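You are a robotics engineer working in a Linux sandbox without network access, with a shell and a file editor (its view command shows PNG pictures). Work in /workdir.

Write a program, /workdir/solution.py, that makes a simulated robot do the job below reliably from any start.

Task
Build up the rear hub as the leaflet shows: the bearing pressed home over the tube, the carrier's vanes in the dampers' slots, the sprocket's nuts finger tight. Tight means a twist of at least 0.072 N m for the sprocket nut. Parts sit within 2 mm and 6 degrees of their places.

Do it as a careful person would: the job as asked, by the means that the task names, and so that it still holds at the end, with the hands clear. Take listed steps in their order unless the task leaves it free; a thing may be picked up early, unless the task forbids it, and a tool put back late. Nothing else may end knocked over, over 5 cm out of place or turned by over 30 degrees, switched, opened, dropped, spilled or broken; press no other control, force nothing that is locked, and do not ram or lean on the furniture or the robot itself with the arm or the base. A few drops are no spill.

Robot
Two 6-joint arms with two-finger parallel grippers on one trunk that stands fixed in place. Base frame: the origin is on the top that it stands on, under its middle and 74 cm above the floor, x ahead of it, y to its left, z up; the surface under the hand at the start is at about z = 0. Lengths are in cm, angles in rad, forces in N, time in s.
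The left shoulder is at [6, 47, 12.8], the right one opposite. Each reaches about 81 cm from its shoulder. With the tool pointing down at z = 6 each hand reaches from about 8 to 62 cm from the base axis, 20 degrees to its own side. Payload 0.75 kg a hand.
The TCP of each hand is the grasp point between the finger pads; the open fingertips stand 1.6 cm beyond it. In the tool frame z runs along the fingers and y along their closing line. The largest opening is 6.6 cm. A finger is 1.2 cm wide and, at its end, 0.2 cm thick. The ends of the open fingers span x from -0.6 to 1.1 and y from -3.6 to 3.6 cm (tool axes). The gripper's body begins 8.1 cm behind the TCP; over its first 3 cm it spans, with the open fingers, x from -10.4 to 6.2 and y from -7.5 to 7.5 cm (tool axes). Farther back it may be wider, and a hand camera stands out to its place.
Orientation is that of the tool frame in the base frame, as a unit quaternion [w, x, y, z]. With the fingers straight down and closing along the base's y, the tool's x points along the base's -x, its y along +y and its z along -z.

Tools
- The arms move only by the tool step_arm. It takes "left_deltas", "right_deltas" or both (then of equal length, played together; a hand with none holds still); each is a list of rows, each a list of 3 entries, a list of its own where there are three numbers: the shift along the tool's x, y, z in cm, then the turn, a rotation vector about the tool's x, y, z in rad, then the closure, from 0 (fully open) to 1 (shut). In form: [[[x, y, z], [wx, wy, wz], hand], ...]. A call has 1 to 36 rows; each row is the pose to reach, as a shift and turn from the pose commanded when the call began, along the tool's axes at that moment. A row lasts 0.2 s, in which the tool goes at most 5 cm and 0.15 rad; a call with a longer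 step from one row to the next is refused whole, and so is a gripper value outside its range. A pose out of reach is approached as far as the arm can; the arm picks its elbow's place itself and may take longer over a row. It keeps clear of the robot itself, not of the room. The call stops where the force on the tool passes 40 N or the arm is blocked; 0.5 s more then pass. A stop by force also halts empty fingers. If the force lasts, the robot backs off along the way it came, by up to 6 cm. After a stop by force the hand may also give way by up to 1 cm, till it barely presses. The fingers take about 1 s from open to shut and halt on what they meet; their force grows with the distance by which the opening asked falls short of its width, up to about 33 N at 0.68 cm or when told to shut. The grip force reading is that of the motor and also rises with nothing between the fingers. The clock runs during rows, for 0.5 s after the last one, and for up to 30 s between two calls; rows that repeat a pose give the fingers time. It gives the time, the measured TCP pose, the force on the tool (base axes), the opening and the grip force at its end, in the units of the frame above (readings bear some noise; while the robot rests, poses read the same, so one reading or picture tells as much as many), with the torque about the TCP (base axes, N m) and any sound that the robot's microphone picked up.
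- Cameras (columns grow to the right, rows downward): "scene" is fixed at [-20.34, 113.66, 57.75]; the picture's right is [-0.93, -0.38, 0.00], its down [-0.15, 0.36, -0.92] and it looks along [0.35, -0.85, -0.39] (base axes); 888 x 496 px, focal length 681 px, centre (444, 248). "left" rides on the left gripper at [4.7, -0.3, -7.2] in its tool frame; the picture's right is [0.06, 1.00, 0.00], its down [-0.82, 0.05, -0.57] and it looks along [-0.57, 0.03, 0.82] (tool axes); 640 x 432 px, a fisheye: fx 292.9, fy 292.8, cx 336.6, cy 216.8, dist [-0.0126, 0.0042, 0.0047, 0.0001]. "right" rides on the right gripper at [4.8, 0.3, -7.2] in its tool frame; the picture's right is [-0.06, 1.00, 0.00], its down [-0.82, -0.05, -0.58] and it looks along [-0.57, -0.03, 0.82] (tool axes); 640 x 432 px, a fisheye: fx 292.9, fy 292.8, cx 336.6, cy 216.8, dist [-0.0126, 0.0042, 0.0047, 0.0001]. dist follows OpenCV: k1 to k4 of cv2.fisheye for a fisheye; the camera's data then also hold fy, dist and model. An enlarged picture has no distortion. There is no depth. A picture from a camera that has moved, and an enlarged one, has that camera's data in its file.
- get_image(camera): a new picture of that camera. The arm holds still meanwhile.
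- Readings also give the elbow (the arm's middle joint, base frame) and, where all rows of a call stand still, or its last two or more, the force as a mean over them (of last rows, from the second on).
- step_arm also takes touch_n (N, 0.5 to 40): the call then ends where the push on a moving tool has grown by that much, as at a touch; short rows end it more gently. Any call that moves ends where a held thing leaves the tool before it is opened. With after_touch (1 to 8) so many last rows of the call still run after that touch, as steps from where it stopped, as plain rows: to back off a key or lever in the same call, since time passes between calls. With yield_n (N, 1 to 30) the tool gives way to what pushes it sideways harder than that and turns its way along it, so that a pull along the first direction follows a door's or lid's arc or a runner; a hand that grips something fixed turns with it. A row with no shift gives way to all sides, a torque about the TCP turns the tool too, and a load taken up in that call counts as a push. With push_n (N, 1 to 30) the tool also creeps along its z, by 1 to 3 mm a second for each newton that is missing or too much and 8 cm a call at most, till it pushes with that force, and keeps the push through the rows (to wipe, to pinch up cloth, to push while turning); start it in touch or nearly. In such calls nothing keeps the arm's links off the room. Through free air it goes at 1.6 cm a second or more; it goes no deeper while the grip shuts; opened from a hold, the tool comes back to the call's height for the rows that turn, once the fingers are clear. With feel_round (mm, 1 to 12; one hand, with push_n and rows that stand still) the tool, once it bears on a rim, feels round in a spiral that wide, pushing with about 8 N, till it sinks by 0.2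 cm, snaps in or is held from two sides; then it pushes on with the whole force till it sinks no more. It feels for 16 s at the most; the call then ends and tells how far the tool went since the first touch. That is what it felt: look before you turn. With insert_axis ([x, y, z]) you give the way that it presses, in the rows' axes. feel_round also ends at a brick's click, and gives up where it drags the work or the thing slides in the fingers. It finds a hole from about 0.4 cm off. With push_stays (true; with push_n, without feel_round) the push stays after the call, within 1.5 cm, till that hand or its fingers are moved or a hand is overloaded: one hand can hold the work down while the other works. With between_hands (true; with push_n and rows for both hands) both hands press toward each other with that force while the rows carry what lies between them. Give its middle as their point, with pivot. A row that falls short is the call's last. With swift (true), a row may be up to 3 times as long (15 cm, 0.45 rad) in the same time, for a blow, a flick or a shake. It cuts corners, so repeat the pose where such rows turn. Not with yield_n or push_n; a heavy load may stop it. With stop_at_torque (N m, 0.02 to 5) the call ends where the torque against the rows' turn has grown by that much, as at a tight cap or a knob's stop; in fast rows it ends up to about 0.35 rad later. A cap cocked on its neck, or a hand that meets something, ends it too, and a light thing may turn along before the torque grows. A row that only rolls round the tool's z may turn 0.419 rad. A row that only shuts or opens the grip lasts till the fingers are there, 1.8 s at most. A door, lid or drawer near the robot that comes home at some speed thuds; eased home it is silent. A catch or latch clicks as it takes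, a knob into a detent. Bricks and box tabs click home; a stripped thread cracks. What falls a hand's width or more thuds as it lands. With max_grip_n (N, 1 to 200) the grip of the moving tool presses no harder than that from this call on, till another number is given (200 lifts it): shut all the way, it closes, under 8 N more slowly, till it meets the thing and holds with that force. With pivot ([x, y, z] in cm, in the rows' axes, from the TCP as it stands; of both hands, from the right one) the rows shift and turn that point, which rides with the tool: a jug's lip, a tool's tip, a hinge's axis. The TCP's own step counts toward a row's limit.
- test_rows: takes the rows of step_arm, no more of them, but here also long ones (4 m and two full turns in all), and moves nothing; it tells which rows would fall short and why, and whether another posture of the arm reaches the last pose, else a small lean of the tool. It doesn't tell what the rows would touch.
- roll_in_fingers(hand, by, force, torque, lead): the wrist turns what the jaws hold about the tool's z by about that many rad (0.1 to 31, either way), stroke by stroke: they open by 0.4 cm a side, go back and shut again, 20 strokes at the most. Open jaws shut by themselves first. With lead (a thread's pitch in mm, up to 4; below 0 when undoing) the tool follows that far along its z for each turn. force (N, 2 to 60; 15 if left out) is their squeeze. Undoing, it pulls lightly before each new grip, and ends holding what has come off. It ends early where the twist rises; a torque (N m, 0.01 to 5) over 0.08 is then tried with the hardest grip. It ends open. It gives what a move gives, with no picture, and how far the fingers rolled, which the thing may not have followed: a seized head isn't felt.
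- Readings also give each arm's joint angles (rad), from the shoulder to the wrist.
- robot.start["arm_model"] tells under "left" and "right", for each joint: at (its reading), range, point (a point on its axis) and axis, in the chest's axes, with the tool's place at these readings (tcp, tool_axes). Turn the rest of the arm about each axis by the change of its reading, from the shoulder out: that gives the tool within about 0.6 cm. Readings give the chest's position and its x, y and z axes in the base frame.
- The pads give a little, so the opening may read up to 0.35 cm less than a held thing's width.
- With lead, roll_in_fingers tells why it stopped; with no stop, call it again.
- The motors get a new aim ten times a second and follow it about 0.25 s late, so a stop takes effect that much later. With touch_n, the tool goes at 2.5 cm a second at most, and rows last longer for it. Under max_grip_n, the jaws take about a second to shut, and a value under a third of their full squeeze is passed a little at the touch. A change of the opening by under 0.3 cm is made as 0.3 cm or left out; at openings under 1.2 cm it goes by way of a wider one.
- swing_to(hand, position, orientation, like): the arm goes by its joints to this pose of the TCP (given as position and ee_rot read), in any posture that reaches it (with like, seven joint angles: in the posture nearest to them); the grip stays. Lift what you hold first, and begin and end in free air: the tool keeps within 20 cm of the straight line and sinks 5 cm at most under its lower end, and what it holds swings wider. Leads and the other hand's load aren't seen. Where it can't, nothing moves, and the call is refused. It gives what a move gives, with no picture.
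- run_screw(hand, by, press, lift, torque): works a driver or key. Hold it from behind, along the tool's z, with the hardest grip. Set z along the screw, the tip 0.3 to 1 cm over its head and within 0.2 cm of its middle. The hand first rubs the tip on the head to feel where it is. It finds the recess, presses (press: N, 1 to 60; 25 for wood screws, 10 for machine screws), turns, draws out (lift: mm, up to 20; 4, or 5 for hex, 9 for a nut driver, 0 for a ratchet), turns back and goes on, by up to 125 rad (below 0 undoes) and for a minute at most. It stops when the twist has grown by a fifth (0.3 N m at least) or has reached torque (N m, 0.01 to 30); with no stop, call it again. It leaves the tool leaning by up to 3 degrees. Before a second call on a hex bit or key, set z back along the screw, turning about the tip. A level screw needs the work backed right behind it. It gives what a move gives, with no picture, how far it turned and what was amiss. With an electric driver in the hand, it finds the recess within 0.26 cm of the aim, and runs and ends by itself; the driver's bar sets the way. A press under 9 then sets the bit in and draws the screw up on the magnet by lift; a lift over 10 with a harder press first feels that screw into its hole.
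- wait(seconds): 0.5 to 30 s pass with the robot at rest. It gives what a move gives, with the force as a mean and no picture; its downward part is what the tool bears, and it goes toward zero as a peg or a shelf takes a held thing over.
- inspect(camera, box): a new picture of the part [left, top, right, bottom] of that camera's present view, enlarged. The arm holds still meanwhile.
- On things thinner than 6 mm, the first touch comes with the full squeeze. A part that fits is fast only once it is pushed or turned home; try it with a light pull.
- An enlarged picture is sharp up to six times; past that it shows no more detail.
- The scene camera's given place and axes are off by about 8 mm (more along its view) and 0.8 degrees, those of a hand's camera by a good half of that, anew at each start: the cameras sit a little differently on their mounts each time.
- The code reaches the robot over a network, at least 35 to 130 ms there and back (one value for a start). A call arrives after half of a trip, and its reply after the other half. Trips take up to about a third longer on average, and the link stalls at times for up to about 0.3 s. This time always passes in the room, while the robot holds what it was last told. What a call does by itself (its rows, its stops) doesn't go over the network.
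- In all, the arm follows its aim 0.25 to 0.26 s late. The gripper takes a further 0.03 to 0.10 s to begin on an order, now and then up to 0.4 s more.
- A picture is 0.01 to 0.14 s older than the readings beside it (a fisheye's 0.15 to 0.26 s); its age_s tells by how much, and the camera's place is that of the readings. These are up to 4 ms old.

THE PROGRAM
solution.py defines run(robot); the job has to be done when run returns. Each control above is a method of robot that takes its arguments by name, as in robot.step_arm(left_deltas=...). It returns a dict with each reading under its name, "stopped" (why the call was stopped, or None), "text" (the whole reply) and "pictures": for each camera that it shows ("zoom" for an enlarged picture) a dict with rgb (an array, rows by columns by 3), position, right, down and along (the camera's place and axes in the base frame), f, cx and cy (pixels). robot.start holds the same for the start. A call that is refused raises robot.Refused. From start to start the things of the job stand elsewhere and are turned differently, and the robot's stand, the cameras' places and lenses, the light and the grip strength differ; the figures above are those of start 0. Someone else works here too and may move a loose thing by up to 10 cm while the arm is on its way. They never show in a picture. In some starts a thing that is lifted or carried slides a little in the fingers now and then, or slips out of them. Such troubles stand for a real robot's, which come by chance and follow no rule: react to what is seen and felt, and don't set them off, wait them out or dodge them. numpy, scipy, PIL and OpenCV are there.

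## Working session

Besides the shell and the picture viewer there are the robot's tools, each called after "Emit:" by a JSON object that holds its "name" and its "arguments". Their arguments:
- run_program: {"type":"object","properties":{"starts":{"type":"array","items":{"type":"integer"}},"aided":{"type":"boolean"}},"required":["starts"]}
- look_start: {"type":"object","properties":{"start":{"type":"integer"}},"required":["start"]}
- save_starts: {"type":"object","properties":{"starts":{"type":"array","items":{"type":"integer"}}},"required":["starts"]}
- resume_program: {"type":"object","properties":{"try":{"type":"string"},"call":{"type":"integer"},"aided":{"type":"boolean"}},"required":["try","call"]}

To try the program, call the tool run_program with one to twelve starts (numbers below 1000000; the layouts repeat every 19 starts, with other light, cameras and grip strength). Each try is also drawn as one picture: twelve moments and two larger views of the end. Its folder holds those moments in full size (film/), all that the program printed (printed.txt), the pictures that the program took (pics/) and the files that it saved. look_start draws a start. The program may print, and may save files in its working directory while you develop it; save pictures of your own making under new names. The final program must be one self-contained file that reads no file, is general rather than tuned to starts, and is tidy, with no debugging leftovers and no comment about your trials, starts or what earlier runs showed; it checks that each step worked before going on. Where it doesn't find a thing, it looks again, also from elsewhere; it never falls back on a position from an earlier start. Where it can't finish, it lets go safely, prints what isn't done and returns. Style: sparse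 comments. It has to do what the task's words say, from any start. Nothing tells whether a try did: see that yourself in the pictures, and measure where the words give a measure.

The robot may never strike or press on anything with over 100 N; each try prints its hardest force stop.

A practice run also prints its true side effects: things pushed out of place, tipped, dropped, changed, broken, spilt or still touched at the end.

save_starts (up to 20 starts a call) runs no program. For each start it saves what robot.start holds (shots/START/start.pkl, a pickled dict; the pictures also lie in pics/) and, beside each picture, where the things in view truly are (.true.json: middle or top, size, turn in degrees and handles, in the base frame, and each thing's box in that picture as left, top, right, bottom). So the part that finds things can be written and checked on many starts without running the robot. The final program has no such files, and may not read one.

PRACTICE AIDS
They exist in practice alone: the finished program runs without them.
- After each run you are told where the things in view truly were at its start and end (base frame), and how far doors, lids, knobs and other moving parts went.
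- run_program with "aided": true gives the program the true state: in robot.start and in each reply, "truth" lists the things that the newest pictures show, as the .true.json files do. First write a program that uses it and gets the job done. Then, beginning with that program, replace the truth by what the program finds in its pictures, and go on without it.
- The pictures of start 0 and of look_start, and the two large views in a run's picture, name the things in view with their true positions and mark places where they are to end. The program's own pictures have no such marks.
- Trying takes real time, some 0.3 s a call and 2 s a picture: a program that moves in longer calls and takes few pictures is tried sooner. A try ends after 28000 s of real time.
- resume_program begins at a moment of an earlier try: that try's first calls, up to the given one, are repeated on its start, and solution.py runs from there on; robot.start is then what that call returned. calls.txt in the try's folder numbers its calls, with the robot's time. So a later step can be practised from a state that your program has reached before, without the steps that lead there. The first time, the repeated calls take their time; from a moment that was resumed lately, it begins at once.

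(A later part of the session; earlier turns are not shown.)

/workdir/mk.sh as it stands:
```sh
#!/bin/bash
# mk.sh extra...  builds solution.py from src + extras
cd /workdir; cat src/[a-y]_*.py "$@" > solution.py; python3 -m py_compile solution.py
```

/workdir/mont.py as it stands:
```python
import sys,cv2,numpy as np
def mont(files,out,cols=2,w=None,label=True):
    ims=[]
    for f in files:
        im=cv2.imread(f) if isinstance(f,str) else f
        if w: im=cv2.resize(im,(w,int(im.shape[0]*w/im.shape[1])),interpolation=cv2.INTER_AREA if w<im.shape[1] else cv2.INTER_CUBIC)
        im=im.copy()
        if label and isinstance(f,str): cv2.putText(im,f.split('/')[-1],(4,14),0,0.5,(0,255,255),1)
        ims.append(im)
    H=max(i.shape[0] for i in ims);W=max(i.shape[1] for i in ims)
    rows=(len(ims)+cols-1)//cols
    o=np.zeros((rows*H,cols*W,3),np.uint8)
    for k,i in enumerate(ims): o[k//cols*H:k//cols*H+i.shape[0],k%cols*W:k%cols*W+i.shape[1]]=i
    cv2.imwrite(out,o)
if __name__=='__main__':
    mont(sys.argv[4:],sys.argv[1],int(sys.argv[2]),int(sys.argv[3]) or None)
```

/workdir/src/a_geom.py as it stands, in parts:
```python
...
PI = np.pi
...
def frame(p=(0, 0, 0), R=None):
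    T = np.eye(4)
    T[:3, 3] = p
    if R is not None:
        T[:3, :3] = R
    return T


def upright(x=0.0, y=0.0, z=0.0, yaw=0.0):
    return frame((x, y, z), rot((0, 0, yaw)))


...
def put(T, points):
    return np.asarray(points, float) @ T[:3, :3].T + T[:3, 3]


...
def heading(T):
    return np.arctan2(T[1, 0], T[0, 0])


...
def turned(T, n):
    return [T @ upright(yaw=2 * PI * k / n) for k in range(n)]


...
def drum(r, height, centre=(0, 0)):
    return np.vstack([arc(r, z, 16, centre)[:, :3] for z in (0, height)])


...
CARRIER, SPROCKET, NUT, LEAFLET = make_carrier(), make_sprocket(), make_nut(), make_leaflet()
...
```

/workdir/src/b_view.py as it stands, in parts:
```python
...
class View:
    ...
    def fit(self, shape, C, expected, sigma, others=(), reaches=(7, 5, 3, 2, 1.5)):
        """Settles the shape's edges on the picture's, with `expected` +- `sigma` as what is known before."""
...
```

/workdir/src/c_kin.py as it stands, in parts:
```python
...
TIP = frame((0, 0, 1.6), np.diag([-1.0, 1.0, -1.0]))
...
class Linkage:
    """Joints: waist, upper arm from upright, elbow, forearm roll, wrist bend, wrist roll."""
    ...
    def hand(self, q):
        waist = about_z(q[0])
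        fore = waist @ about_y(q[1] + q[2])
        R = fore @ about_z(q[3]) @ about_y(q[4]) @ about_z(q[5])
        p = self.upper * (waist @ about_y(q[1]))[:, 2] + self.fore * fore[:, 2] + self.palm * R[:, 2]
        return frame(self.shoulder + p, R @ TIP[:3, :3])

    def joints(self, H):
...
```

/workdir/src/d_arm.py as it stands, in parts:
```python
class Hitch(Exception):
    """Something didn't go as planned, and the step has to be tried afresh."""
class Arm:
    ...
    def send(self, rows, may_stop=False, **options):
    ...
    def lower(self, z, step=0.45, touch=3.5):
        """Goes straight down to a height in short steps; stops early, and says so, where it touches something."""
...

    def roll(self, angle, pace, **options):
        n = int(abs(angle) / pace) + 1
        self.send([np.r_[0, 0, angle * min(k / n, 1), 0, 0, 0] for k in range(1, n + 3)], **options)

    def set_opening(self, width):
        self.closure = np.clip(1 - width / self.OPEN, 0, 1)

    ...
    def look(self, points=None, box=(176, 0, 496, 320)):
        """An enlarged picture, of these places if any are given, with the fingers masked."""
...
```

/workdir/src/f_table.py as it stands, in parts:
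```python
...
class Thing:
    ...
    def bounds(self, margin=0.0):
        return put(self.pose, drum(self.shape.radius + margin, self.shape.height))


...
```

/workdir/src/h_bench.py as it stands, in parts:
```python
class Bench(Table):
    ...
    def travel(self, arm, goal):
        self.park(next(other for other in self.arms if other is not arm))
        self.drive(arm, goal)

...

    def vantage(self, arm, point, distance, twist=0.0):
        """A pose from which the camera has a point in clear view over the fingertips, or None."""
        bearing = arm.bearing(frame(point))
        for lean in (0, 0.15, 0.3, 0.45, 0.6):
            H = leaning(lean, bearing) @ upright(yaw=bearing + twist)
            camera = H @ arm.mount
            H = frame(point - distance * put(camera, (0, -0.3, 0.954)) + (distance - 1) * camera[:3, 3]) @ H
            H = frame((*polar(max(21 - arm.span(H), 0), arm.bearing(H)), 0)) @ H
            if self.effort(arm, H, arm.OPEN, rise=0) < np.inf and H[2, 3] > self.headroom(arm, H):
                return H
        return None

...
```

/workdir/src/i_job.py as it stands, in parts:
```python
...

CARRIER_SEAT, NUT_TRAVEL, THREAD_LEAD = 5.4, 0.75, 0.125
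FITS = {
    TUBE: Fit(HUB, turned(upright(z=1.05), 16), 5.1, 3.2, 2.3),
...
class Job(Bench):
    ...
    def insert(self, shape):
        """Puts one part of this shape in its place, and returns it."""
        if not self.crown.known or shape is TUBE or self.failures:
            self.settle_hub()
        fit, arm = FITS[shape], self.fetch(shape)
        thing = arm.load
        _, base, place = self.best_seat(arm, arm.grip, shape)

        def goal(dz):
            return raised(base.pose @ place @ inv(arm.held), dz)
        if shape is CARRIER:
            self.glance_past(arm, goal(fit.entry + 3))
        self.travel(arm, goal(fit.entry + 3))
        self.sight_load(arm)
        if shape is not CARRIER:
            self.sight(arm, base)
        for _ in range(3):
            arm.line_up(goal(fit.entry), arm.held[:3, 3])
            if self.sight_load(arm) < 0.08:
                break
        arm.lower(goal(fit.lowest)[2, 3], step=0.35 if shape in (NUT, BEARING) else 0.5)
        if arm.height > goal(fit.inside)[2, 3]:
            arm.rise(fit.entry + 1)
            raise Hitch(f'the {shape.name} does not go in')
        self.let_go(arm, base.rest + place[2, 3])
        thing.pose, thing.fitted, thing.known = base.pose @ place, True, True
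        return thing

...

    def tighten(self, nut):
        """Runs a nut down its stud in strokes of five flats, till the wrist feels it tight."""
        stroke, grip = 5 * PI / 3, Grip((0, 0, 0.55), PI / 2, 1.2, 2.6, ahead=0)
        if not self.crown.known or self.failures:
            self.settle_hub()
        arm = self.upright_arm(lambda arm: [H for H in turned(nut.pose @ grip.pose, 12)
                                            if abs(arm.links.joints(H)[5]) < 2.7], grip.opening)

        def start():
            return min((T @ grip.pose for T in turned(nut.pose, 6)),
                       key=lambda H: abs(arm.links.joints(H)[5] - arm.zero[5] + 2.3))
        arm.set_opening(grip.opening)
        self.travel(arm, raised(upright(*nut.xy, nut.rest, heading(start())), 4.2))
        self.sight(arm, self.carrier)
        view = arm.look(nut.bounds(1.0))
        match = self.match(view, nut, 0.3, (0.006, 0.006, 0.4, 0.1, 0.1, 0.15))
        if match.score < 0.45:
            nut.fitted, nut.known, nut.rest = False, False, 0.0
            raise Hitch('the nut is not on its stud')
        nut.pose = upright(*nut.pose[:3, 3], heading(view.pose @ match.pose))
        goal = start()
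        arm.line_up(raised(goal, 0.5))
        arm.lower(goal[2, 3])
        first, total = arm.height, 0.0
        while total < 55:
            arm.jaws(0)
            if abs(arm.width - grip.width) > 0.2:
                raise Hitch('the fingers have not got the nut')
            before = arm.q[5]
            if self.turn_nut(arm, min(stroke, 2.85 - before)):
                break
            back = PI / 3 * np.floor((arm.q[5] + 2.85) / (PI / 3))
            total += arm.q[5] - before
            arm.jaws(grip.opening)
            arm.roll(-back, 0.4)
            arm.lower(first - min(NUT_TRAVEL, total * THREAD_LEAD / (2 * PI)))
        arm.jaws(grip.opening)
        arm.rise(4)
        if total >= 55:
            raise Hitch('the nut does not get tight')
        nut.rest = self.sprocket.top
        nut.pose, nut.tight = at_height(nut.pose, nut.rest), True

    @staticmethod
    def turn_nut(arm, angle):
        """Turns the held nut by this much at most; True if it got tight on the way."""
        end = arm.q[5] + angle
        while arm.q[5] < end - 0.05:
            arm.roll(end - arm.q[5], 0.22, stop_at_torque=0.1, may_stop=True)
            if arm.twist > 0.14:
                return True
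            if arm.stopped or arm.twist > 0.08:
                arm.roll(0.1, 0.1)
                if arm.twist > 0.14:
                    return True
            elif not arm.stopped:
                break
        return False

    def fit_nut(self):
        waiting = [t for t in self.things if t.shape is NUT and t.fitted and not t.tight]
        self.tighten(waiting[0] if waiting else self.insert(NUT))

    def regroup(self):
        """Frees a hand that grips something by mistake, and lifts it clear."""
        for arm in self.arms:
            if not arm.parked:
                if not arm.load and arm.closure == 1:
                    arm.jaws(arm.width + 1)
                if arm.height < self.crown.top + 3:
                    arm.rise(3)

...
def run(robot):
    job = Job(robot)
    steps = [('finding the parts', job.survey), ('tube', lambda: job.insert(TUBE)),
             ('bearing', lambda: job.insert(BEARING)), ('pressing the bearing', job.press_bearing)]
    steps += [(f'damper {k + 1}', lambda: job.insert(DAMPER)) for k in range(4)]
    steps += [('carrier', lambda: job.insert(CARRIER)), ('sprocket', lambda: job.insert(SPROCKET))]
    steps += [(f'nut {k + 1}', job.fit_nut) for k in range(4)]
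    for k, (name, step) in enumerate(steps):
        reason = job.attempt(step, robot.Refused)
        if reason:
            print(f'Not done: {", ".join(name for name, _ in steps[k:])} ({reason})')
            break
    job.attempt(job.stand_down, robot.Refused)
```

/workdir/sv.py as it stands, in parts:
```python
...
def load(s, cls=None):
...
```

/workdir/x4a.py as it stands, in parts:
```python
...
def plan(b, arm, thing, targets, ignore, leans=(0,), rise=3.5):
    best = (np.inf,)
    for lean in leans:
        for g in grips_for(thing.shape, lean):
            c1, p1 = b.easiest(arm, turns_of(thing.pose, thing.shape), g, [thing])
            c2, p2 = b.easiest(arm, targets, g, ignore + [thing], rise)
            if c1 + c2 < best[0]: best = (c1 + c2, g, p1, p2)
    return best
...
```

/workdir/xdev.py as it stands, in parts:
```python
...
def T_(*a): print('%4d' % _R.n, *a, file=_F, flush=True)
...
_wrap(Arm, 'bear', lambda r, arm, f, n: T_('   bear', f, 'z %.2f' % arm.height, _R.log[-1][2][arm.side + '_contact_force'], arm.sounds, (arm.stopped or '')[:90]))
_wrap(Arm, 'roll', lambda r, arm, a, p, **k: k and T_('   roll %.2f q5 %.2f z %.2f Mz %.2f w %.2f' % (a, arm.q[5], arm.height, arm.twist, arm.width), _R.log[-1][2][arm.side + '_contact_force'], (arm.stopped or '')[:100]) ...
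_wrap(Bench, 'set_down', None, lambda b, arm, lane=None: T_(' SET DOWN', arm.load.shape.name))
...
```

```bash
cd /workdir && sed -n 100,232p runs/026_start223/trace.txt | grep -v "lower False" | cut -c1-170
```

```text
 343 STEP 10 t 466
 343  GRASP nut left (19.01 25.40 0.00 | 23.7 tilt 0.0) span 25 cost 0.0 q5 0.1
 345    match l nut 0.87 n102 [-0.10 0.09 1.12 deg | -0.01 0.05 0.04] true d(-0.2 0.1) z[0.0, 1.1] yaw 0 tilt 0
 351    grasped w 1.22 push 5.6 [0.00 0.00 0.00 deg | 0.00 0.06 0.06]
 354    held 0.73/0.73 slid 0.02 [0.24 -0.11 0.24 deg | 0.01 0.06 0.07] w 1.22 true d(0.0 0.1) z[12.4, 13.4] yaw 0 tilt 0
 355    match l carrier 0.60 n105 [-0.10 -0.08 -0.16 deg | 0.02 0.01 -0.03] true d(0.1 0.2) z[5.4, 10.0] yaw 1 tilt 0
 360    held 0.70/0.70 slid 0.01 [0.24 -0.17 0.31 deg | 0.01 0.06 0.06] w 1.22 true d(0.0 0.1) z[10.2, 11.3] yaw 1 tilt 0
 364    lower True left 0.16 push 10.1
 368    match l carrier 0.68 n175 [0.04 -0.15 -0.40 deg | 0.04 0.01 -0.02] true d(0.1 0.1) z[5.4, 10.0] yaw 0 tilt 0
 369    match l nut 0.90 n103 [-0.13 -0.02 0.35 deg | 0.04 0.01 0.08] true d(0.0 0.1) z[9.0, 10.1] yaw 1 tilt 0
 377    roll 4.87 q5 2.84 z 9.43 Mz -0.03 w 1.20 [0.0, 1.0, 5.4] 
 381    roll 5.24 q5 2.84 z 9.18 Mz 0.02 w 1.22 [-0.4, 0.6, 3.1] 
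 385    roll 5.24 q5 2.84 z 9.03 Mz 0.03 w 1.22 [-0.3, 0.2, 2.4] 
 389    roll 5.24 q5 2.84 z 8.92 Mz 0.04 w 1.22 [-1.8, 0.2, 0.0] 
 393    roll 5.23 q5 2.84 z 8.84 Mz 0.04 w 1.22 [0.1, 0.5, 0.0] 
 397    roll 5.24 q5 2.84 z 8.80 Mz 0.01 w 1.22 [0.1, -1.1, -0.4] 
 401    roll 5.24 q5 2.83 z 8.71 Mz 0.03 w 1.20 [-0.1, -1.0, 0.2] 
 405    roll 5.24 q5 -0.86 z 8.76 Mz -0.18 w 1.22 [0.7, 0.9, -0.4] stopped in row 9 (left hand): the torque grew by the amount asked; the commanded pose is now the mea
 408 STEP 11 t 591
 408  GRASP nut left (22.88 16.36 0.00 | 20.8 tilt 0.0) span 35 cost 0.0 q5 0.1
 410    match l nut 0.90 n103 [-0.09 0.09 -0.75 deg | -0.00 0.07 0.07] true d(-0.1 0.2) z[0.0, 1.1] yaw 1 tilt 0
 416    grasped w 1.22 push 5.6 [0.00 0.00 0.00 deg | 0.00 0.02 -0.02]
 419    held 0.82/0.82 slid 0.03 [0.22 -0.17 0.19 deg | 0.01 0.01 -0.05] w 1.22 true d(0.1 0.1) z[12.6, 13.7] yaw 1 tilt 0
 420    match l carrier 0.64 n104 [-0.23 -0.06 0.73 deg | -0.00 0.07 -0.02] true d(-0.0 0.2) z[5.4, 10.0] yaw 0 tilt 0
 426    held 0.72/0.72 slid 0.01 [0.21 -0.28 0.36 deg | 0.01 0.02 -0.06] w 1.22 true d(0.0 0.2) z[10.1, 11.1] yaw 1 tilt 0
 428    lower True left 0.86 push 7.9
 429 !! HITCH the nut does not go in
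 429    lane (array([22.515, -2.273]), array([22.515, -2.273])) []
 431    held 0.82/0.82 slid 0.01 [0.23 -0.28 0.22 deg | 0.01 0.01 -0.05] w 1.22 true d(0.0 0.1) z[12.7, 13.8] yaw 1 tilt 0
 432    match l carrier 0.61 n108 [-0.17 -0.19 0.12 deg | 0.02 0.01 0.04] true d(-0.0 0.2) z[5.4, 10.0] yaw 0 tilt 0
 441    held 0.67/0.67 slid 0.01 [0.21 -0.30 0.34 deg | 0.01 0.02 -0.06] w 1.22 true d(0.0 0.1) z[9.9, 10.9] yaw 0 tilt 0
 447    lower True left 0.17 push 7.5
 449    lane (array([22.532, -2.26 ]), array([22.532, -2.26 ])) []
 451    match l carrier 0.72 n122 [-0.07 0.08 -0.38 deg | -0.01 0.05 -0.00] true d(0.1 0.1) z[5.4, 10.0] yaw 1 tilt 0
 452    match l nut 0.86 n103 [-0.13 -0.00 0.32 deg | 0.03 0.01 0.07] true d(0.1 0.1) z[9.0, 10.1] yaw 0 tilt 0
 460    roll 5.01 q5 2.85 z 9.35 Mz 0.03 w 1.22 [0.1, -0.9, 2.7] 
 464    roll 5.23 q5 2.84 z 9.16 Mz -0.04 w 1.22 [-0.8, 1.7, 1.5] 
 468    roll 5.24 q5 2.84 z 8.95 Mz 0.02 w 1.22 [0.2, 1.5, 0.6] 
 472    roll 5.24 q5 2.84 z 8.87 Mz 0.02 w 1.22 [-0.3, -0.7, 1.1] 
 476    roll 5.24 q5 2.84 z 8.77 Mz 0.02 w 1.22 [0.0, -2.3, -0.2] 
 480    roll 5.24 q5 2.84 z 8.71 Mz -0.01 w 1.22 [0.4, -1.8, -0.1] 
 484    roll 5.24 q5 2.84 z 8.60 Mz 0.01 w 1.22 [-1.0, -0.8, 0.1] 
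 488    roll 5.24 q5 -0.97 z 8.62 Mz -0.26 w 1.22 [-1.0, -1.3, -0.1] stopped in row 9 (left hand): the torque grew by the amount asked; the commanded pose is now the mea
 491 STEP 12 t 734
 491  GRASP nut right (39.20 -13.83 0.00 | 43.8 tilt 0.0) span 47 cost 0.0 q5 -0.5
 494    match r nut 0.90 n103 [0.07 -0.07 1.85 deg | 0.05 0.04 0.03] true d(0.2 0.3) z[0.0, 1.1] yaw 0 tilt 0
 501    grasped w 1.22 push 4.3 [0.00 0.00 0.00 deg | -0.00 -0.03 0.10]
 504    held 0.74/0.74 slid 0.02 [-0.02 0.02 -0.06 deg | -0.01 -0.02 0.09] w 1.22 true d(0.1 0.1) z[13.1, 14.1] yaw -0 tilt 1
 505    match r carrier 0.64 n83 [0.14 -0.22 -0.36 deg | 0.02 0.10 0.06] true d(0.1 0.1) z[5.4, 10.0] yaw 0 tilt 0
 511    held 0.85/0.85 slid 0.01 [-0.09 0.06 -0.12 deg | -0.01 -0.02 0.10] w 1.22 true d(0.1 0.1) z[10.0, 11.1] yaw 0 tilt 1
 512    lower True left 0.80 push 6.2
 513 !! HITCH the nut does not go in
 513    lane (array([22.498, -2.114]), array([22.498, -2.114])) []
 515    held 0.75/0.75 slid 0.01 [-0.06 0.05 -0.09 deg | -0.01 -0.02 0.09] w 1.22 true d(0.1 0.2) z[12.9, 14.0] yaw 1 tilt 0
 516    match r carrier 0.75 n72 [0.03 -0.19 -0.12 deg | -0.03 -0.04 0.03] true d(0.1 0.2) z[5.4, 10.0] yaw 0 tilt 0
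 524    held 0.86/0.86 slid 0.01 [-0.11 0.04 -0.12 deg | -0.01 -0.02 0.10] w 1.22 true d(0.1 0.1) z[9.9, 11.0] yaw 1 tilt 0
 527    lower True left 0.11 push 7.3
 529    lane (array([22.477, -2.159]), array([22.477, -2.159])) []
 531    match r carrier 0.71 n210 [0.16 0.02 0.07 deg | -0.02 0.02 -0.01] true d(0.2 0.1) z[5.4, 10.0] yaw 0 tilt 0
 532    match r nut 0.90 n103 [0.13 0.24 -0.53 deg | 0.03 0.01 0.05] true d(0.1 0.2) z[9.0, 10.1] yaw 1 tilt 0
 539    roll 5.10 q5 2.85 z 9.29 Mz 0.02 w 1.22 [-0.9, -1.3, 0.4] 
 543    roll 5.24 q5 2.85 z 9.19 Mz 0.02 w 1.20 [-1.5, -1.4, 0.1] 
 547    roll 5.24 q5 2.85 z 9.07 Mz 0.00 w 1.20 [0.0, -1.2, -0.8] 
 551    roll 5.23 q5 2.84 z 8.99 Mz 0.02 w 1.20 [-0.1, 0.1, 1.2] 
 555    roll 5.23 q5 2.84 z 8.97 Mz 0.03 w 1.20 [0.3, -1.0, 0.4] 
 559    roll 5.24 q5 2.83 z 8.94 Mz 0.02 w 1.20 [0.1, 0.9, -0.2] 
 563    roll 5.24 q5 2.84 z 8.95 Mz 0.03 w 1.20 [0.1, -2.8, -0.3] 
 571    roll 5.24 q5 -1.07 z 8.93 Mz -0.11 w 1.22 [0.5, -1.0, 0.1] stopped in row 8 (right hand): the torque grew by the amount asked; the commanded pose is now the me
 574 STEP 13 t 881
 574  GRASP nut right (40.03 -3.27 0.00 | 28.8 tilt 0.0) span 55 cost 0.6 q5 -0.1
 576    match r nut 0.92 n103 [0.20 -0.01 -2.34 deg | -0.04 -0.01 0.06] true d(0.2 0.3) z[0.0, 1.1] yaw 1 tilt 0
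 586    grasped w 1.22 push -0.1 [0.00 0.00 0.00 deg | -0.00 -0.04 0.04]
 589    held 0.15/0.75 slid 0.15 [0.65 -0.13 -0.12 deg | -0.00 0.11 0.05] w 1.22 true d(0.1 0.2) z[13.1, 14.2] yaw 0 tilt 1
 590    match r carrier 0.73 n163 [-0.01 -0.04 -0.79 deg | 0.01 -0.04 -0.04] true d(0.1 0.1) z[5.4, 10.0] yaw -0 tilt 0
 595    held 0.85/0.85 slid 0.00 [0.61 -0.12 -0.12 deg | -0.00 0.11 0.05] w 1.22 true d(0.1 0.2) z[10.1, 11.2] yaw -0 tilt 0
 597    lower True left 0.77 push 8.2
 598 !! HITCH the nut does not go in
 598    lane (array([22.465, -2.184]), array([22.465, -2.184])) []
 600    held 0.76/0.76 slid 0.00 [0.66 -0.03 -0.19 deg | -0.00 0.11 0.05] w 1.22 true d(0.1 0.2) z[13.0, 14.1] yaw 1 tilt 0
 601    match r carrier 0.72 n165 [0.02 -0.00 -0.12 deg | -0.02 -0.01 0.00] true d(0.2 0.1) z[5.4, 10.0] yaw 0 tilt 0
 606    held 0.84/0.84 slid 0.00 [0.64 -0.03 -0.17 deg | -0.00 0.11 0.05] w 1.22 true d(0.1 0.2) z[10.2, 11.3] yaw 0 tilt 1
 610    lower True left 0.12 push 7.4
 612    lane (array([22.445, -2.198]), array([22.445, -2.198])) []
 614    match r carrier 0.77 n97 [-0.03 -0.15 -0.42 deg | -0.01 -0.08 0.00] true d(0.1 0.2) z[5.4, 10.0] yaw 0 tilt 0
 615    match r nut 0.92 n103 [0.10 0.20 0.28 deg | 0.01 0.02 0.06] true d(0.1 0.2) z[9.0, 10.1] yaw 0 tilt 0
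 624    roll 5.18 q5 2.84 z 9.36 Mz 0.02 w 1.20 [-1.1, -0.5, 3.5] 
 628    roll 5.24 q5 2.84 z 9.19 Mz 0.04 w 1.20 [0.5, 2.9, 3.8] 
 632    roll 5.24 q5 2.84 z 9.08 Mz -0.02 w 1.22 [0.8, 1.9, 2.7] 
 636    roll 5.24 q5 2.84 z 8.93 Mz 0.00 w 1.20 [-1.0, -1.1, 0.1] 
 640    roll 5.24 q5 2.84 z 8.85 Mz -0.01 w 1.20 [-0.7, -1.2, 0.8] 
 644    roll 5.24 q5 2.84 z 8.81 Mz 0.04 w 1.20 [0.4, -0.4, -0.9] 
 648    roll 5.24 q5 2.84 z 8.78 Mz 0.05 w 1.20 [1.0, 0.8, -0.2] 
 652    roll 5.24 q5 -1.15 z 8.81 Mz -0.21 w 1.22 [1.1, 0.2, 0.1] stopped in row 8 (right hand): the torque grew by the amount asked; the commanded pose is now the me
 655 STEP 14 t 1023
```

```bash
cd /workdir && cat dev.py && cat > hp.py <<'E'
# hand poses from a log: hp.py RUN a b
import sys,pickle
exec(open('dev.py').read())
run=sys.argv[1];L=pickle.load(open(run+'/log.pkl','rb'));S=pickle.load(open(run+'/states.pkl','rb'))
st=pickle.loads(S[1][1]);start=L[0][2]
links={s:Linkage(start['arm_model'][s],start['chest position']) for s in('left','right')}
zero={a['side']:a['zero'] for a in st['arms']}
np.set_printoptions(suppress=True,precision=2,linewidth=170)
last=None
for i in range(int(sys.argv[2]),int(sys.argv[3])+1):
    n,k,r=L[i]; s='left' if 'left_deltas' in k else 'right' if 'right_deltas' in k else k.get('camera','left')
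    w,x,y,z=r[s+'_ee_rot'];q=links[s].joints(frame(r[s+'_position'],Rotation.from_quat([x,y,z,w]).as_matrix())@TIP)
    H=links[s].hand(q+zero[s]);rows=k.get(s+'_deltas')
    print(i,n[:4],s[0],len(rows or ()),'p',H[:3,3],'lean',np.degrees(H[:2,2]),'dq',(q-last)*1000 if last is not None else '','F',r[s+'_contact_force'],'w',r[s+'_width']);last=q
E
python3 hp.py runs/026_start223 420 447; python3 hp.py runs/026_start223 590 610
```

```text
import os
os.environ.setdefault('OMP_NUM_THREADS','1'); os.environ.setdefault('OPENBLAS_NUM_THREADS','1')
import glob, json, pickle
for _f in sorted(glob.glob('/workdir/src/[a-y]_*.py')): exec(compile(open(_f).read(),_f,'exec'))
from mont import mont
np.set_printoptions(suppress=True,linewidth=170,precision=3)
def loadpic(f):
    d=json.load(open(f.replace('.png','.json'))); d['rgb']=cv2.imread(f)[:,:,::-1].copy(); return d
def loadlog(d):
    L=pickle.load(open(d+'/log.pkl','rb')); fs=sorted(f for f in glob.glob(d+'/pics/*.png') if not os.path.basename(f).startswith('000')); k=0; last={}; out=[]
    for n,kw,r in L:
        if 'left_position' in r: last=r
        if n in('inspect','get_image'): out.append((fs[k],kw,r,last)); k+=1
    return L,out
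def overlay(v,items,col=(0,255,0)):
    im=v.rgb[:,:,::-1].copy()
    for sh,C in items:
        for u in v.outline(sh,C,[o for o in items if o[1] is not C])[1]: cv2.circle(im,(int(round(u[0])),int(round(u[1]))),1,col,-1)
    return im
def tool_of(r,h):
    q=r[h+'_ee_rot']; return frame(r[h+'_position'],Rotation.from_quat([q[1],q[2],q[3],q[0]]).as_matrix())Traceback (most recent call last):
  File "/workdir/hp.py", line 12, in <module>
    w,x,y,z=r[s+'_ee_rot'];q=links[s].joints(frame(r[s+'_position'],Rotation.from_quat([x,y,z,w]).as_matrix())@TIP)
            ~^^^^^^^^^^^^^
KeyError: 'left_ee_rot'
Traceback (most recent call last):
  File "/workdir/hp.py", line 12, in <module>
    w,x,y,z=r[s+'_ee_rot'];q=links[s].joints(frame(r[s+'_position'],Rotation.from_quat([x,y,z,w]).as_matrix())@TIP)
            ~^^^^^^^^^^^^^
KeyError: 'right_ee_rot'
```

```bash
cd /workdir && sed -i "s/^    w,x,y,z=r\[s/    if s+'_ee_rot' not in r: print(i,n); continue\n    w,x,y,z=r[s/" hp.py && python3 hp.py runs/026_start223 420 447; python3 hp.py runs/026_start223 590 610; python3 hp.py runs/026_start209 389 409
```

```text
420 inspect
421 step l 1 p [19.02 -0.26 12.85] lean [-0.14 -0.77] dq  F [2.0, -5.0, -0.5] w 1.22
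422 step l 5 p [18.49 -0.65 11.45] lean [-0.09  0.05] dq [-10.44   3.22  41.32  -4.66 -58.16 -26.14] F [1.0, -0.5, 2.1] w 1.22
423 step l 2 p [18.59 -0.48 10.85] lean [-0.13 -0.2 ] dq [  1.94   0.62  19.19   1.85 -15.71  -0.05] F [0.1, -0.6, 1.9] w 1.22
424 step l 2 p [18.59 -0.51 10.81] lean [-0.16 -0.04] dq [-0.06 -0.85  2.71 -0.25 -4.7   1.58] F [0.3, -0.1, 0.7] w 1.22
425 step l 2 p [18.54 -0.52 10.62] lean [-0.15 -0.04] dq [-1.04  0.87  4.95 -0.01 -5.82 -1.09] F [0.3, -0.8, 0.5] w 1.22
426 inspect
427 step l 2 p [18.48 -0.55 10.25] lean [-0.25  0.03] dq [ -1.86   1.41  10.13   1.27 -13.06  -2.15] F [0.2, -1.3, 1.0] w 1.22
428 step l 2 p [18.48 -0.55 10.22] lean [-0.25  0.03] dq [ 0.    0.17  0.72  0.   -0.9  -0.01] F [-1.1, 2.4, 7.9] w 1.22
429 step l 3 p [18.5  -0.6  11.88] lean [-0.1  -0.36] dq [  0.58  -0.02 -55.65  -0.81  62.83   1.24] F [0.0, -0.1, -1.5] w 1.22
430 step l 3 p [18.55 -0.48 13.27] lean [-0.18 -0.45] dq [  0.72  -7.49 -34.12   1.73  42.8   16.61] F [0.4, -0.8, -1.7] w 1.22
431 inspect
432 inspect
433 step l 1 p [19.23 -0.26 13.  ] lean [-0.12 -0.36] dq [ 15.07  -1.98  12.24  -1.31 -11.62   5.02] F [2.1, -4.8, -0.3] w 1.22
434 step l 6 p [18.49 -0.48 11.39] lean [-0.35  0.1 ] dq [-16.31  -0.68  54.93   1.75 -62.86  -8.24] F [0.1, -1.5, 0.9] w 1.22
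435 step l 2 p [18.48 -0.52 11.09] lean [-0.37  0.26] dq [ -0.3    0.72   9.2   -0.27 -12.73  -0.39] F [0.0, -0.8, 1.6] w 1.22
436 step l 2 p [18.55 -0.41 10.78] lean [-0.35  0.1 ] dq [ 1.85  0.36  9.52  0.31 -7.07  0.09] F [0.6, -0.6, 1.3] w 1.22
437 step l 2 p [18.58 -0.54 10.5 ] lean [-0.33  0.51] dq [  0.82   1.06   7.95  -2.12 -15.91  -1.8 ] F [0.6, -2.3, 1.6] w 1.22
438 step l 2 p [18.51 -0.26 10.33] lean [-0.18 -0.45] dq [-0.73  3.85 -0.77  1.66 13.81 -0.91] F [-0.2, 3.5, -0.5] w 1.22
439 step l 2 p [18.67 -0.85 10.67] lean [-0.42  0.58] dq [  0.33   6.24 -21.62  -0.4   -3.06   0.45] F [-0.2, 3.7, -0.9] w 1.22
440 step l 2 p [18.65 -0.49 10.4 ] lean [-0.41  0.  ] dq [ 0.25 -3.94 15.37  2.41 -1.71 -0.16] F [1.0, -5.8, 0.2] w 1.22
441 inspect
442 step l 2 p [18.57 -0.54 10.24] lean [-0.53  0.23] dq [ -2.19  -1.63   8.39   0.99 -11.09  -2.46] F [1.2, -4.5, 1.6] w 1.22
443 step l 2 p [18.52 -0.44 10.08] lean [-0.56  0.39] dq [ -0.35  -5.21  13.98  -0.26 -11.58  -0.45] F [2.2, -3.6, 1.0] w 1.22
444 step l 2 p [18.5  -0.45  9.8 ] lean [-0.56  0.39] dq [-0.45  1.92  6.29  0.01 -8.21 -0.56] F [1.1, -3.5, 0.7] w 1.22
445 step l 2 p [18.5  -0.42  9.57] lean [-0.58  0.55] dq [  0.32  -1.98  11.03  -0.25 -11.88   0.23] F [0.0, -3.3, 3.6] w 1.22
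446 step l 2 p [18.5  -0.42  9.57] lean [-0.58  0.55] dq [0. 0. 0. 0. 0. 0.] F [0.1, -1.4, 4.3] w 1.22
447 step l 2 p [18.49 -0.41  9.57] lean [-0.61  0.71] dq [-0.03 -2.5   4.12 -0.27 -4.43 -0.03] F [-1.1, 0.2, 7.5] w 1.22
590 inspect
591 step r 1 p [26.   -3.94 13.2 ] lean [-1.71 -7.89] dq  F [1.0, 1.4, 0.9] w 1.22
592 step r 6 p [26.55 -4.16 10.99] lean [-1.35 -7.77] dq [-15.42  19.85  44.66   7.88 -59.12 -13.77] F [-0.7, 0.1, 1.5] w 1.22
593 step r 2 p [26.39 -4.15 10.75] lean [-1.34 -7.77] dq [ 3.27 -0.1   8.36 -0.25 -8.29  1.31] F [0.9, 0.9, 1.1] w 1.22
594 step r 2 p [26.51 -4.17 10.57] lean [-1.34 -7.77] dq [-2.81  2.77  1.93  0.59 -4.53 -3.26] F [0.3, -0.1, 1.0] w 1.22
595 inspect
596 step r 2 p [26.59 -4.16 10.17] lean [-1.33 -7.77] dq [ -1.5    4.79   6.38   0.55 -11.06  -2.33] F [0.4, 1.1, 1.3] w 1.22
597 step r 2 p [26.54 -4.1  10.13] lean [-1.18 -7.94] dq [-0.32  0.26  1.3   4.1  -3.08 -1.8 ] F [-1.8, -2.6, 8.2] w 1.22
598 step r 3 p [26.68 -3.97 11.68] lean [-1.01 -7.63] dq [ -1.48  -1.8  -50.89  -0.62  58.96   2.23] F [0.2, 0.4, -1.7] w 1.22
599 step r 3 p [26.58 -4.14 13.48] lean [-1.88 -8.03] dq [  5.24 -27.05 -18.92 -12.11  32.56   7.75] F [0.3, 0.4, -1.8] w 1.22
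600 inspect
601 inspect
602 step r 1 p [25.76 -4.06 13.05] lean [-1.68 -7.41] dq [18.21  0.37 12.68 -4.31 -2.42 18.86] F [0.3, 0.8, 1.5] w 1.22
603 step r 6 p [26.59 -4.15 11.13] lean [-1.02 -7.8 ] dq [-24.06  22.23  32.12  18.11 -54.25 -27.61] F [0.3, 0.4, 1.0] w 1.22
604 step r 2 p [26.36 -4.16 10.79] lean [-1.02 -7.8 ] dq [  4.36  -1.31  13.62  -0.31 -12.42   2.11] F [-0.6, -0.2, 0.9] w 1.22
605 step r 2 p [26.5  -4.19 10.66] lean [-1.01 -7.8 ] dq [-3.    2.52  0.6   0.58 -2.91 -3.38] F [0.4, -0.6, 0.6] w 1.22
606 inspect
607 step r 2 p [26.5  -4.16 10.42] lean [-1.02 -7.81] dq [ 0.34  2.75  4.03  0.05 -6.93  1.43] F [-0.4, 0.4, 0.4] w 1.22
608 step r 2 p [26.54 -4.21  9.96] lean [-1.01 -7.81] dq [ -1.3    3.01  11.2    0.63 -14.09  -2.41] F [0.2, 0.4, 0.7] w 1.22
609 step r 2 p [26.47 -4.23  9.59] lean [-0.92 -7.89] dq [  0.05   1.14  11.18   2.47 -12.91  -3.15] F [0.2, 0.1, 0.8] w 1.22
610 step r 2 p [26.46 -4.25  9.49] lean [-0.83 -7.82] dq [-0.27  1.61  0.82  0.96 -0.56 -0.69] F [-0.7, -0.8, 7.4] w 1.22
389 inspect
390 step l 1 p [19.15 -2.94 12.68] lean [-0.49  0.42] dq  F [1.1, -5.7, 0.4] w 1.22
391 step l 6 p [18.17 -3.15 11.31] lean [-0.41  1.05] dq [-17.73  -8.59  60.67  -3.81 -62.32 -13.02] F [0.9, -5.3, 0.0] w 1.22
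392 step l 2 p [18.36 -3.15 10.89] lean [-0.37  1.31] dq [  4.36  -0.69  15.2   -1.78 -18.75   2.2 ] F [0.7, -5.4, -0.5] w 1.22
393 step l 2 p [18.36 -3.15 10.67] lean [-0.4   1.47] dq [ -0.03  -2.06  10.9   -0.24 -11.65  -0.45] F [0.0, -4.4, -1.0] w 1.22
394 inspect
395 step l 2 p [18.39 -3.26 10.61] lean [-0.51  1.7 ] dq [-0.29  1.3  -0.14  0.99 -5.58  2.27] F [1.1, -3.2, 1.0] w 1.22
396 step l 2 p [18.36 -3.21 10.32] lean [-0.52  1.7 ] dq [ -0.35  -1.13  11.64   0.06 -10.49  -0.81] F [1.4, -4.1, -0.2] w 1.22
397 step l 2 p [18.34 -3.15 10.22] lean [-0.45  1.79] dq [ 0.54 -3.59  9.47 -1.54 -7.16  0.44] F [0.0, -1.7, 5.2] w 1.22
398 step l 3 p [18.35 -3.19 11.8 ] lean [-0.44  1.79] dq [  0.21  -3.66 -46.61  -0.25  50.26   1.11] F [0.5, -2.1, -1.1] w 1.22
399 step l 3 p [18.26 -3.11 13.46] lean [-0.43  1.79] dq [ -1.42  -6.21 -44.81  -0.04  51.05  -0.87] F [0.7, -0.6, -2.0] w 1.22
400 inspect
401 inspect
402 step l 1 p [18.92 -2.96 13.21] lean [-0.61  1.78] dq [12.01 -0.19  8.75  2.64 -9.2   4.37] F [0.1, 0.3, 0.7] w 1.22
403 step l 6 p [18.22 -3.19 11.07] lean [-0.55  1.43] dq [-14.64  12.14  50.69   0.97 -56.65 -10.18] F [0.9, -0.6, 1.0] w 1.22
404 step l 2 p [18.31 -3.16 10.8 ] lean [-0.56  1.44] dq [ 1.85  0.56  8.07  0.01 -8.71  1.46] F [0.1, -0.3, 0.2] w 1.22
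405 inspect
406 step l 2 p [18.31 -3.19 10.53] lean [-0.65  1.5 ] dq [-0.63  0.97  7.44  1.34 -9.91 -1.18] F [0.5, 0.5, 0.7] w 1.22
407 step l 2 p [18.31 -3.08 10.06] lean [-0.63  1.34] dq [  0.35   0.24  14.98   0.3  -12.43   1.25] F [-0.2, -0.5, 0.8] w 1.22
408 step l 2 p [18.3  -3.12  9.79] lean [-0.56  1.43] dq [ 0.26  1.41  6.95 -1.46 -9.61 -1.55] F [0.3, -0.3, 0.7] w 1.22
409 step l 2 p [18.33 -3.12  9.56] lean [-0.57  1.43] dq [ 0.57  1.43  5.28  0.03 -6.72  0.26] F [-0.9, 1.1, 9.7] w 1.22
```

```bash
cd /workdir && cat > solution.py <<'E'
def run(robot):
    s=robot.start
    side='left' if s['left_width']<2 else 'right'
    print(s['clock'],s[side+'_position'],s[side+'_contact_force'])
    r=robot.step_arm(**{side+'_deltas':[[[0,0,0],[0,0,0],1]]*2},push_n=5,feel_round=3)
    print(r['text'][:1500])
    r=robot.wait(seconds=0.5)
    print(r['clock'],r[side+'_position'],r[side+'_contact_force'],r[side+'_width'])
E
head -3 runs/026_start223/calls.txt; sed -n 426,430p runs/026_start223/calls.txt | cut -c1-200
```

```text
1 4.2 s step_arm
2 6.2 s step_arm
3 7.5 s step_arm
426 613.0 s inspect
427 614.1 s step_arm
428 615.1 s step_arm
429 616.2 s step_arm
430 617.4 s step_arm
```

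Emit:
{"name": "resume_program", "arguments": {"try": "026_start223", "call": 428, "aided": true}}

```text
start 223: the program ran to its end; ended at 619 s after 2 calls; force stops 0; side effects: hub nut is still touched; picture: runs/027_start223/film.png
truly, at the start (base frame, cm): rear wheel hub middle [25.8, -7.9, 3.5], turned 112.0 degrees; distance tube middle [16.9, -21.1, 2.4], turned 180.0 degrees; rubber damper middle [24.0, -38.6, 1.2], turned -100.0 degrees; rubber damper middle [36.2, -39.9, 1.2], turned -42.0 degrees; rubber damper middle [20.6, -47.1, 1.2], turned 106.0 degrees; rubber damper middle [37.6, -59.9, 1.2], turned -14.0 degrees; sprocket carrier middle [34.2, -25.8, 2.3], turned 178.0 degrees; rear sprocket middle [34.5, 11.0, 2.5], turned -90.0 degrees; wheel bearing middle [5.5, -26.6, 0.6], turned -72.0 degrees; sprocket nut middle [22.8, 16.6, 0.5], turned 21.0 degrees; sprocket nut middle [18.8, 25.5, 0.5], turned -95.0 degrees; sprocket nut middle [39.4, -13.5, 0.5], turned 166.0 degrees; sprocket nut middle [40.2, -3.0, 0.5], turned -93.0 degrees; leaflet middle [54.4, -6.5, 13.3], turned -90.0 degrees
truly, at the end (base frame, cm): rear wheel hub middle [22.6, -2.2, 3.5], turned 110.0 degrees; distance tube middle [22.5, -2.2, 3.4], turned 170.0 degrees; rubber damper middle [23.9, -5.8, 5.8], turned -70.0 degrees; rubber damper middle [26.2, -0.8, 5.8], turned 20.0 degrees; sprocket carrier middle [22.5, -2.1, 7.7], turned -160.0 degrees; rear sprocket middle [22.6, -2.1, 8.0], turned -69.0 degrees; sprocket nut middle [18.4, -0.3, 9.5], turned 21.0 degrees; sprocket nut middle [24.4, 2.0, 8.8], turned -108.0 degrees; sprocket nut middle [39.4, -13.5, 0.5], turned 166.0 degrees; sprocket nut middle [40.2, -3.0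, 0.5], turned -93.0 degrees; leaflet middle [54.4, -6.5, 13.3], turned -90.0 degrees
615.1 [18.85, 0.0, 11.87] [-0.3, 1.0, 8.2]
clock: 617.7
left_position: [18.85, -0.01, 11.2]
left_ee_rot: [-0.003, 0.577, 0.817, 0.007]
left_contact_force: [0.3, 0.4, -2.3]
left_mean force: [-0.45, 1.96, 6.44]
left_moment: [-0.14, 0.0, -0.01]
left_width: 1.22
left_grasp_force: 30.1
left_joint angles: [1.307, 0.494, 0.0, 1.251, -0.009, 1.41, 0.077]
left_elbow: [11.1, 28.2, 36.41]
right_position: [27.91, -46.85, 26.04]
right_ee_rot: [0.014, -0.01, 1.0, 0.019]
right_contact_force: [0.4, 1.2, -0.1]
right_mean force: [0.14, 0.02, 0.0]
right_moment: [0.01, 0.0, 0.01]
right_width: 4.26
right_grasp_force: 0.0
right_joint angles: [-0.028, -0.475, 0.0, 1.918, 0.04, 1.672, -0.044]
right_elbow: [-2.39, -46.79, 42.19]
left joints allow a turn about the tool's z of: [3.142, -2.967]
the left tool went since the first touch: [0.0, -0.01, -0.67]
chest position: [0.0, -0.0, 12.8]
chest axes: [[1.0, 0.0, 0.0], [0.0, 1.0, 0.0], [0.0, 0.0, 1.0]]
stopped in row 2 (left hand): it sank and bears again, or is held from two sides; the commanded pose is now the measured one
618.8 [18.85, -0.01, 11.2] [-0.3, 0.8, -3.2] 1.22
```

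```bash
cd /workdir
python3 - <<'E'
import re
def sub(f,a,b):
    s=open(f).read(); assert s.count(a)==1,(f,a,s.count(a)); open(f,'w').write(s.replace(a,b))
sub('src/d_arm.py','''    def roll(self, angle''','''    def feel_round(self):
        """Bearing lightly on a rim, circles till the held part sinks."""
        down = -(self.hand @ TIP)[2, :3]
        self.send([np.zeros(6)] * 2, may_stop=True, push_n=5, feel_round=3, insert_axis=down.tolist())

    def roll(self, angle''')
sub('src/i_job.py','''        if arm.height > goal(fit.inside)[2, 3]:
''','''        if arm.height > goal(fit.inside)[2, 3] and shape is NUT:
            arm.feel_round()
        if arm.height > goal(fit.inside)[2, 3]:
''')
s=open('src/i_job.py').read()
a=s.index('    @staticmethod\n    def turn_nut'); b=s.index('    def fit_nut')
s=s[:a]+'''    @staticmethod
    def turn_nut(arm, angle):
        """Turns the held nut by this much at most, in short steps once it resists; True if it got tight."""
        end = arm.q[5] + angle
        while arm.q[5] < end - 0.1:
            arm.roll(end - arm.q[5], 0.22, stop_at_torque=0.1, may_stop=True)
            if not arm.stopped and arm.twist < 0.08:
                break
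            for k in range(8):
                arm.roll(0.07, 0.1)
                if abs(arm.width - NUT_FLATS) > 0.2:
                    raise Hitch('the fingers have slipped off the nut')
                if arm.twist > TIGHT:
                    return True
                if k > 2 and arm.twist < 0.06:
                    break
        return False

'''+s[b:]
s=s.replace("CARRIER_SEAT, NUT_TRAVEL, THREAD_LEAD = 5.4, 0.75, 0.125\n","CARRIER_SEAT, NUT_FLATS, NUT_TRAVEL, THREAD_LEAD = 5.4, 1.2, 0.75, 0.125\nTIGHT = 0.15  # N m: the 0.072 asked for, and a margin for the wrist's friction\n")
a=s.index('        view = arm.look(nut.bounds(1.0))'); b=s.index('        goal = start()')
s=s[:a]+'''        self.sight_nut(arm, nut)
'''+s[b:]
s=s.replace("first, total = arm.height, 0.0","first, total = arm.height, 0.0")
s=s.replace("arm.lower(first - min(NUT_TRAVEL, total * THREAD_LEAD / (2 * PI)))","arm.lower(first - min(nut.rest - self.sprocket.top, total * THREAD_LEAD / (2 * PI)))")
s=s.replace('''    def tighten(self, nut):''','''    def sight_nut(self, arm, nut):
        """Looks how far down its stud a nut is, and how its flats are turned."""
        view, matches = arm.look(nut.bounds(1.2)), []
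        for nut.rest in self.sprocket.top + np.linspace(0, NUT_TRAVEL, 4):
            matches.append(self.match(view, nut, 0.15, (0.006, 0.006, 0.4, 0.05, 0.05, 0.15)))
        match = max(matches, key=lambda m: m.score)
        if match.score < 0.45:
            nut.fitted, nut.known, nut.rest = False, False, 0.0
            raise Hitch('the nut is not on its stud')
        seen = view.pose @ match.pose
        nut.rest = np.clip(seen[2, 3], self.sprocket.top, self.sprocket.top + NUT_TRAVEL)
        nut.pose = upright(*nut.xy, nut.rest, heading(seen))

    def tighten(self, nut):''')
s=s.replace("PI / 2, 1.2, 2.6, ahead=0)","PI / 2, NUT_FLATS, 2.6, ahead=0)")
s=s.replace('''    def regroup(self):''','''    def centre_carrier(self):
        for arm in self.arms:
            H = self.vantage(arm, np.r_[self.hub.xy, 6], 23, leans=(0.5, 0.65, 0.35))
            if H is not None:
                arm.set_opening(arm.OPEN)
                self.travel(arm, H)
                view = arm.look(put(self.hub.pose, drum(8.3, 7) + (0, 0, 3)))

    def regroup(self):''')
s=s.replace('''for k in range(4)]
    for k, (name''','''for k in range(4)] + [('centring the carrier', job.centre_carrier)]
    for k, (name''')
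open('src/i_job.py','w').write(s)
sub('src/h_bench.py','distance, twist=0.0):','distance, twist=0.0, leans=(0, 0.15, 0.3, 0.45, 0.6)):')
sub('src/h_bench.py','for lean in (0, 0.15, 0.3, 0.45, 0.6):','for lean in leans:')
sub('xdev.py',"lambda r, arm, a, p, **k: k and T_(","lambda r, arm, a, p, **k: (k or 0 < a < 0.2) and T_(")
sub('xdev.py',"(arm.stopped or '')[:100]))","(arm.stopped or '')[29:62]))\n_wrap(Arm, 'feel_round', lambda r, arm: T_('   feel z %.2f' % arm.height, (arm.stopped or '')[29:110]))")
E
./mk.sh devrobot.py xdev.py
```

```text
(no output)
```

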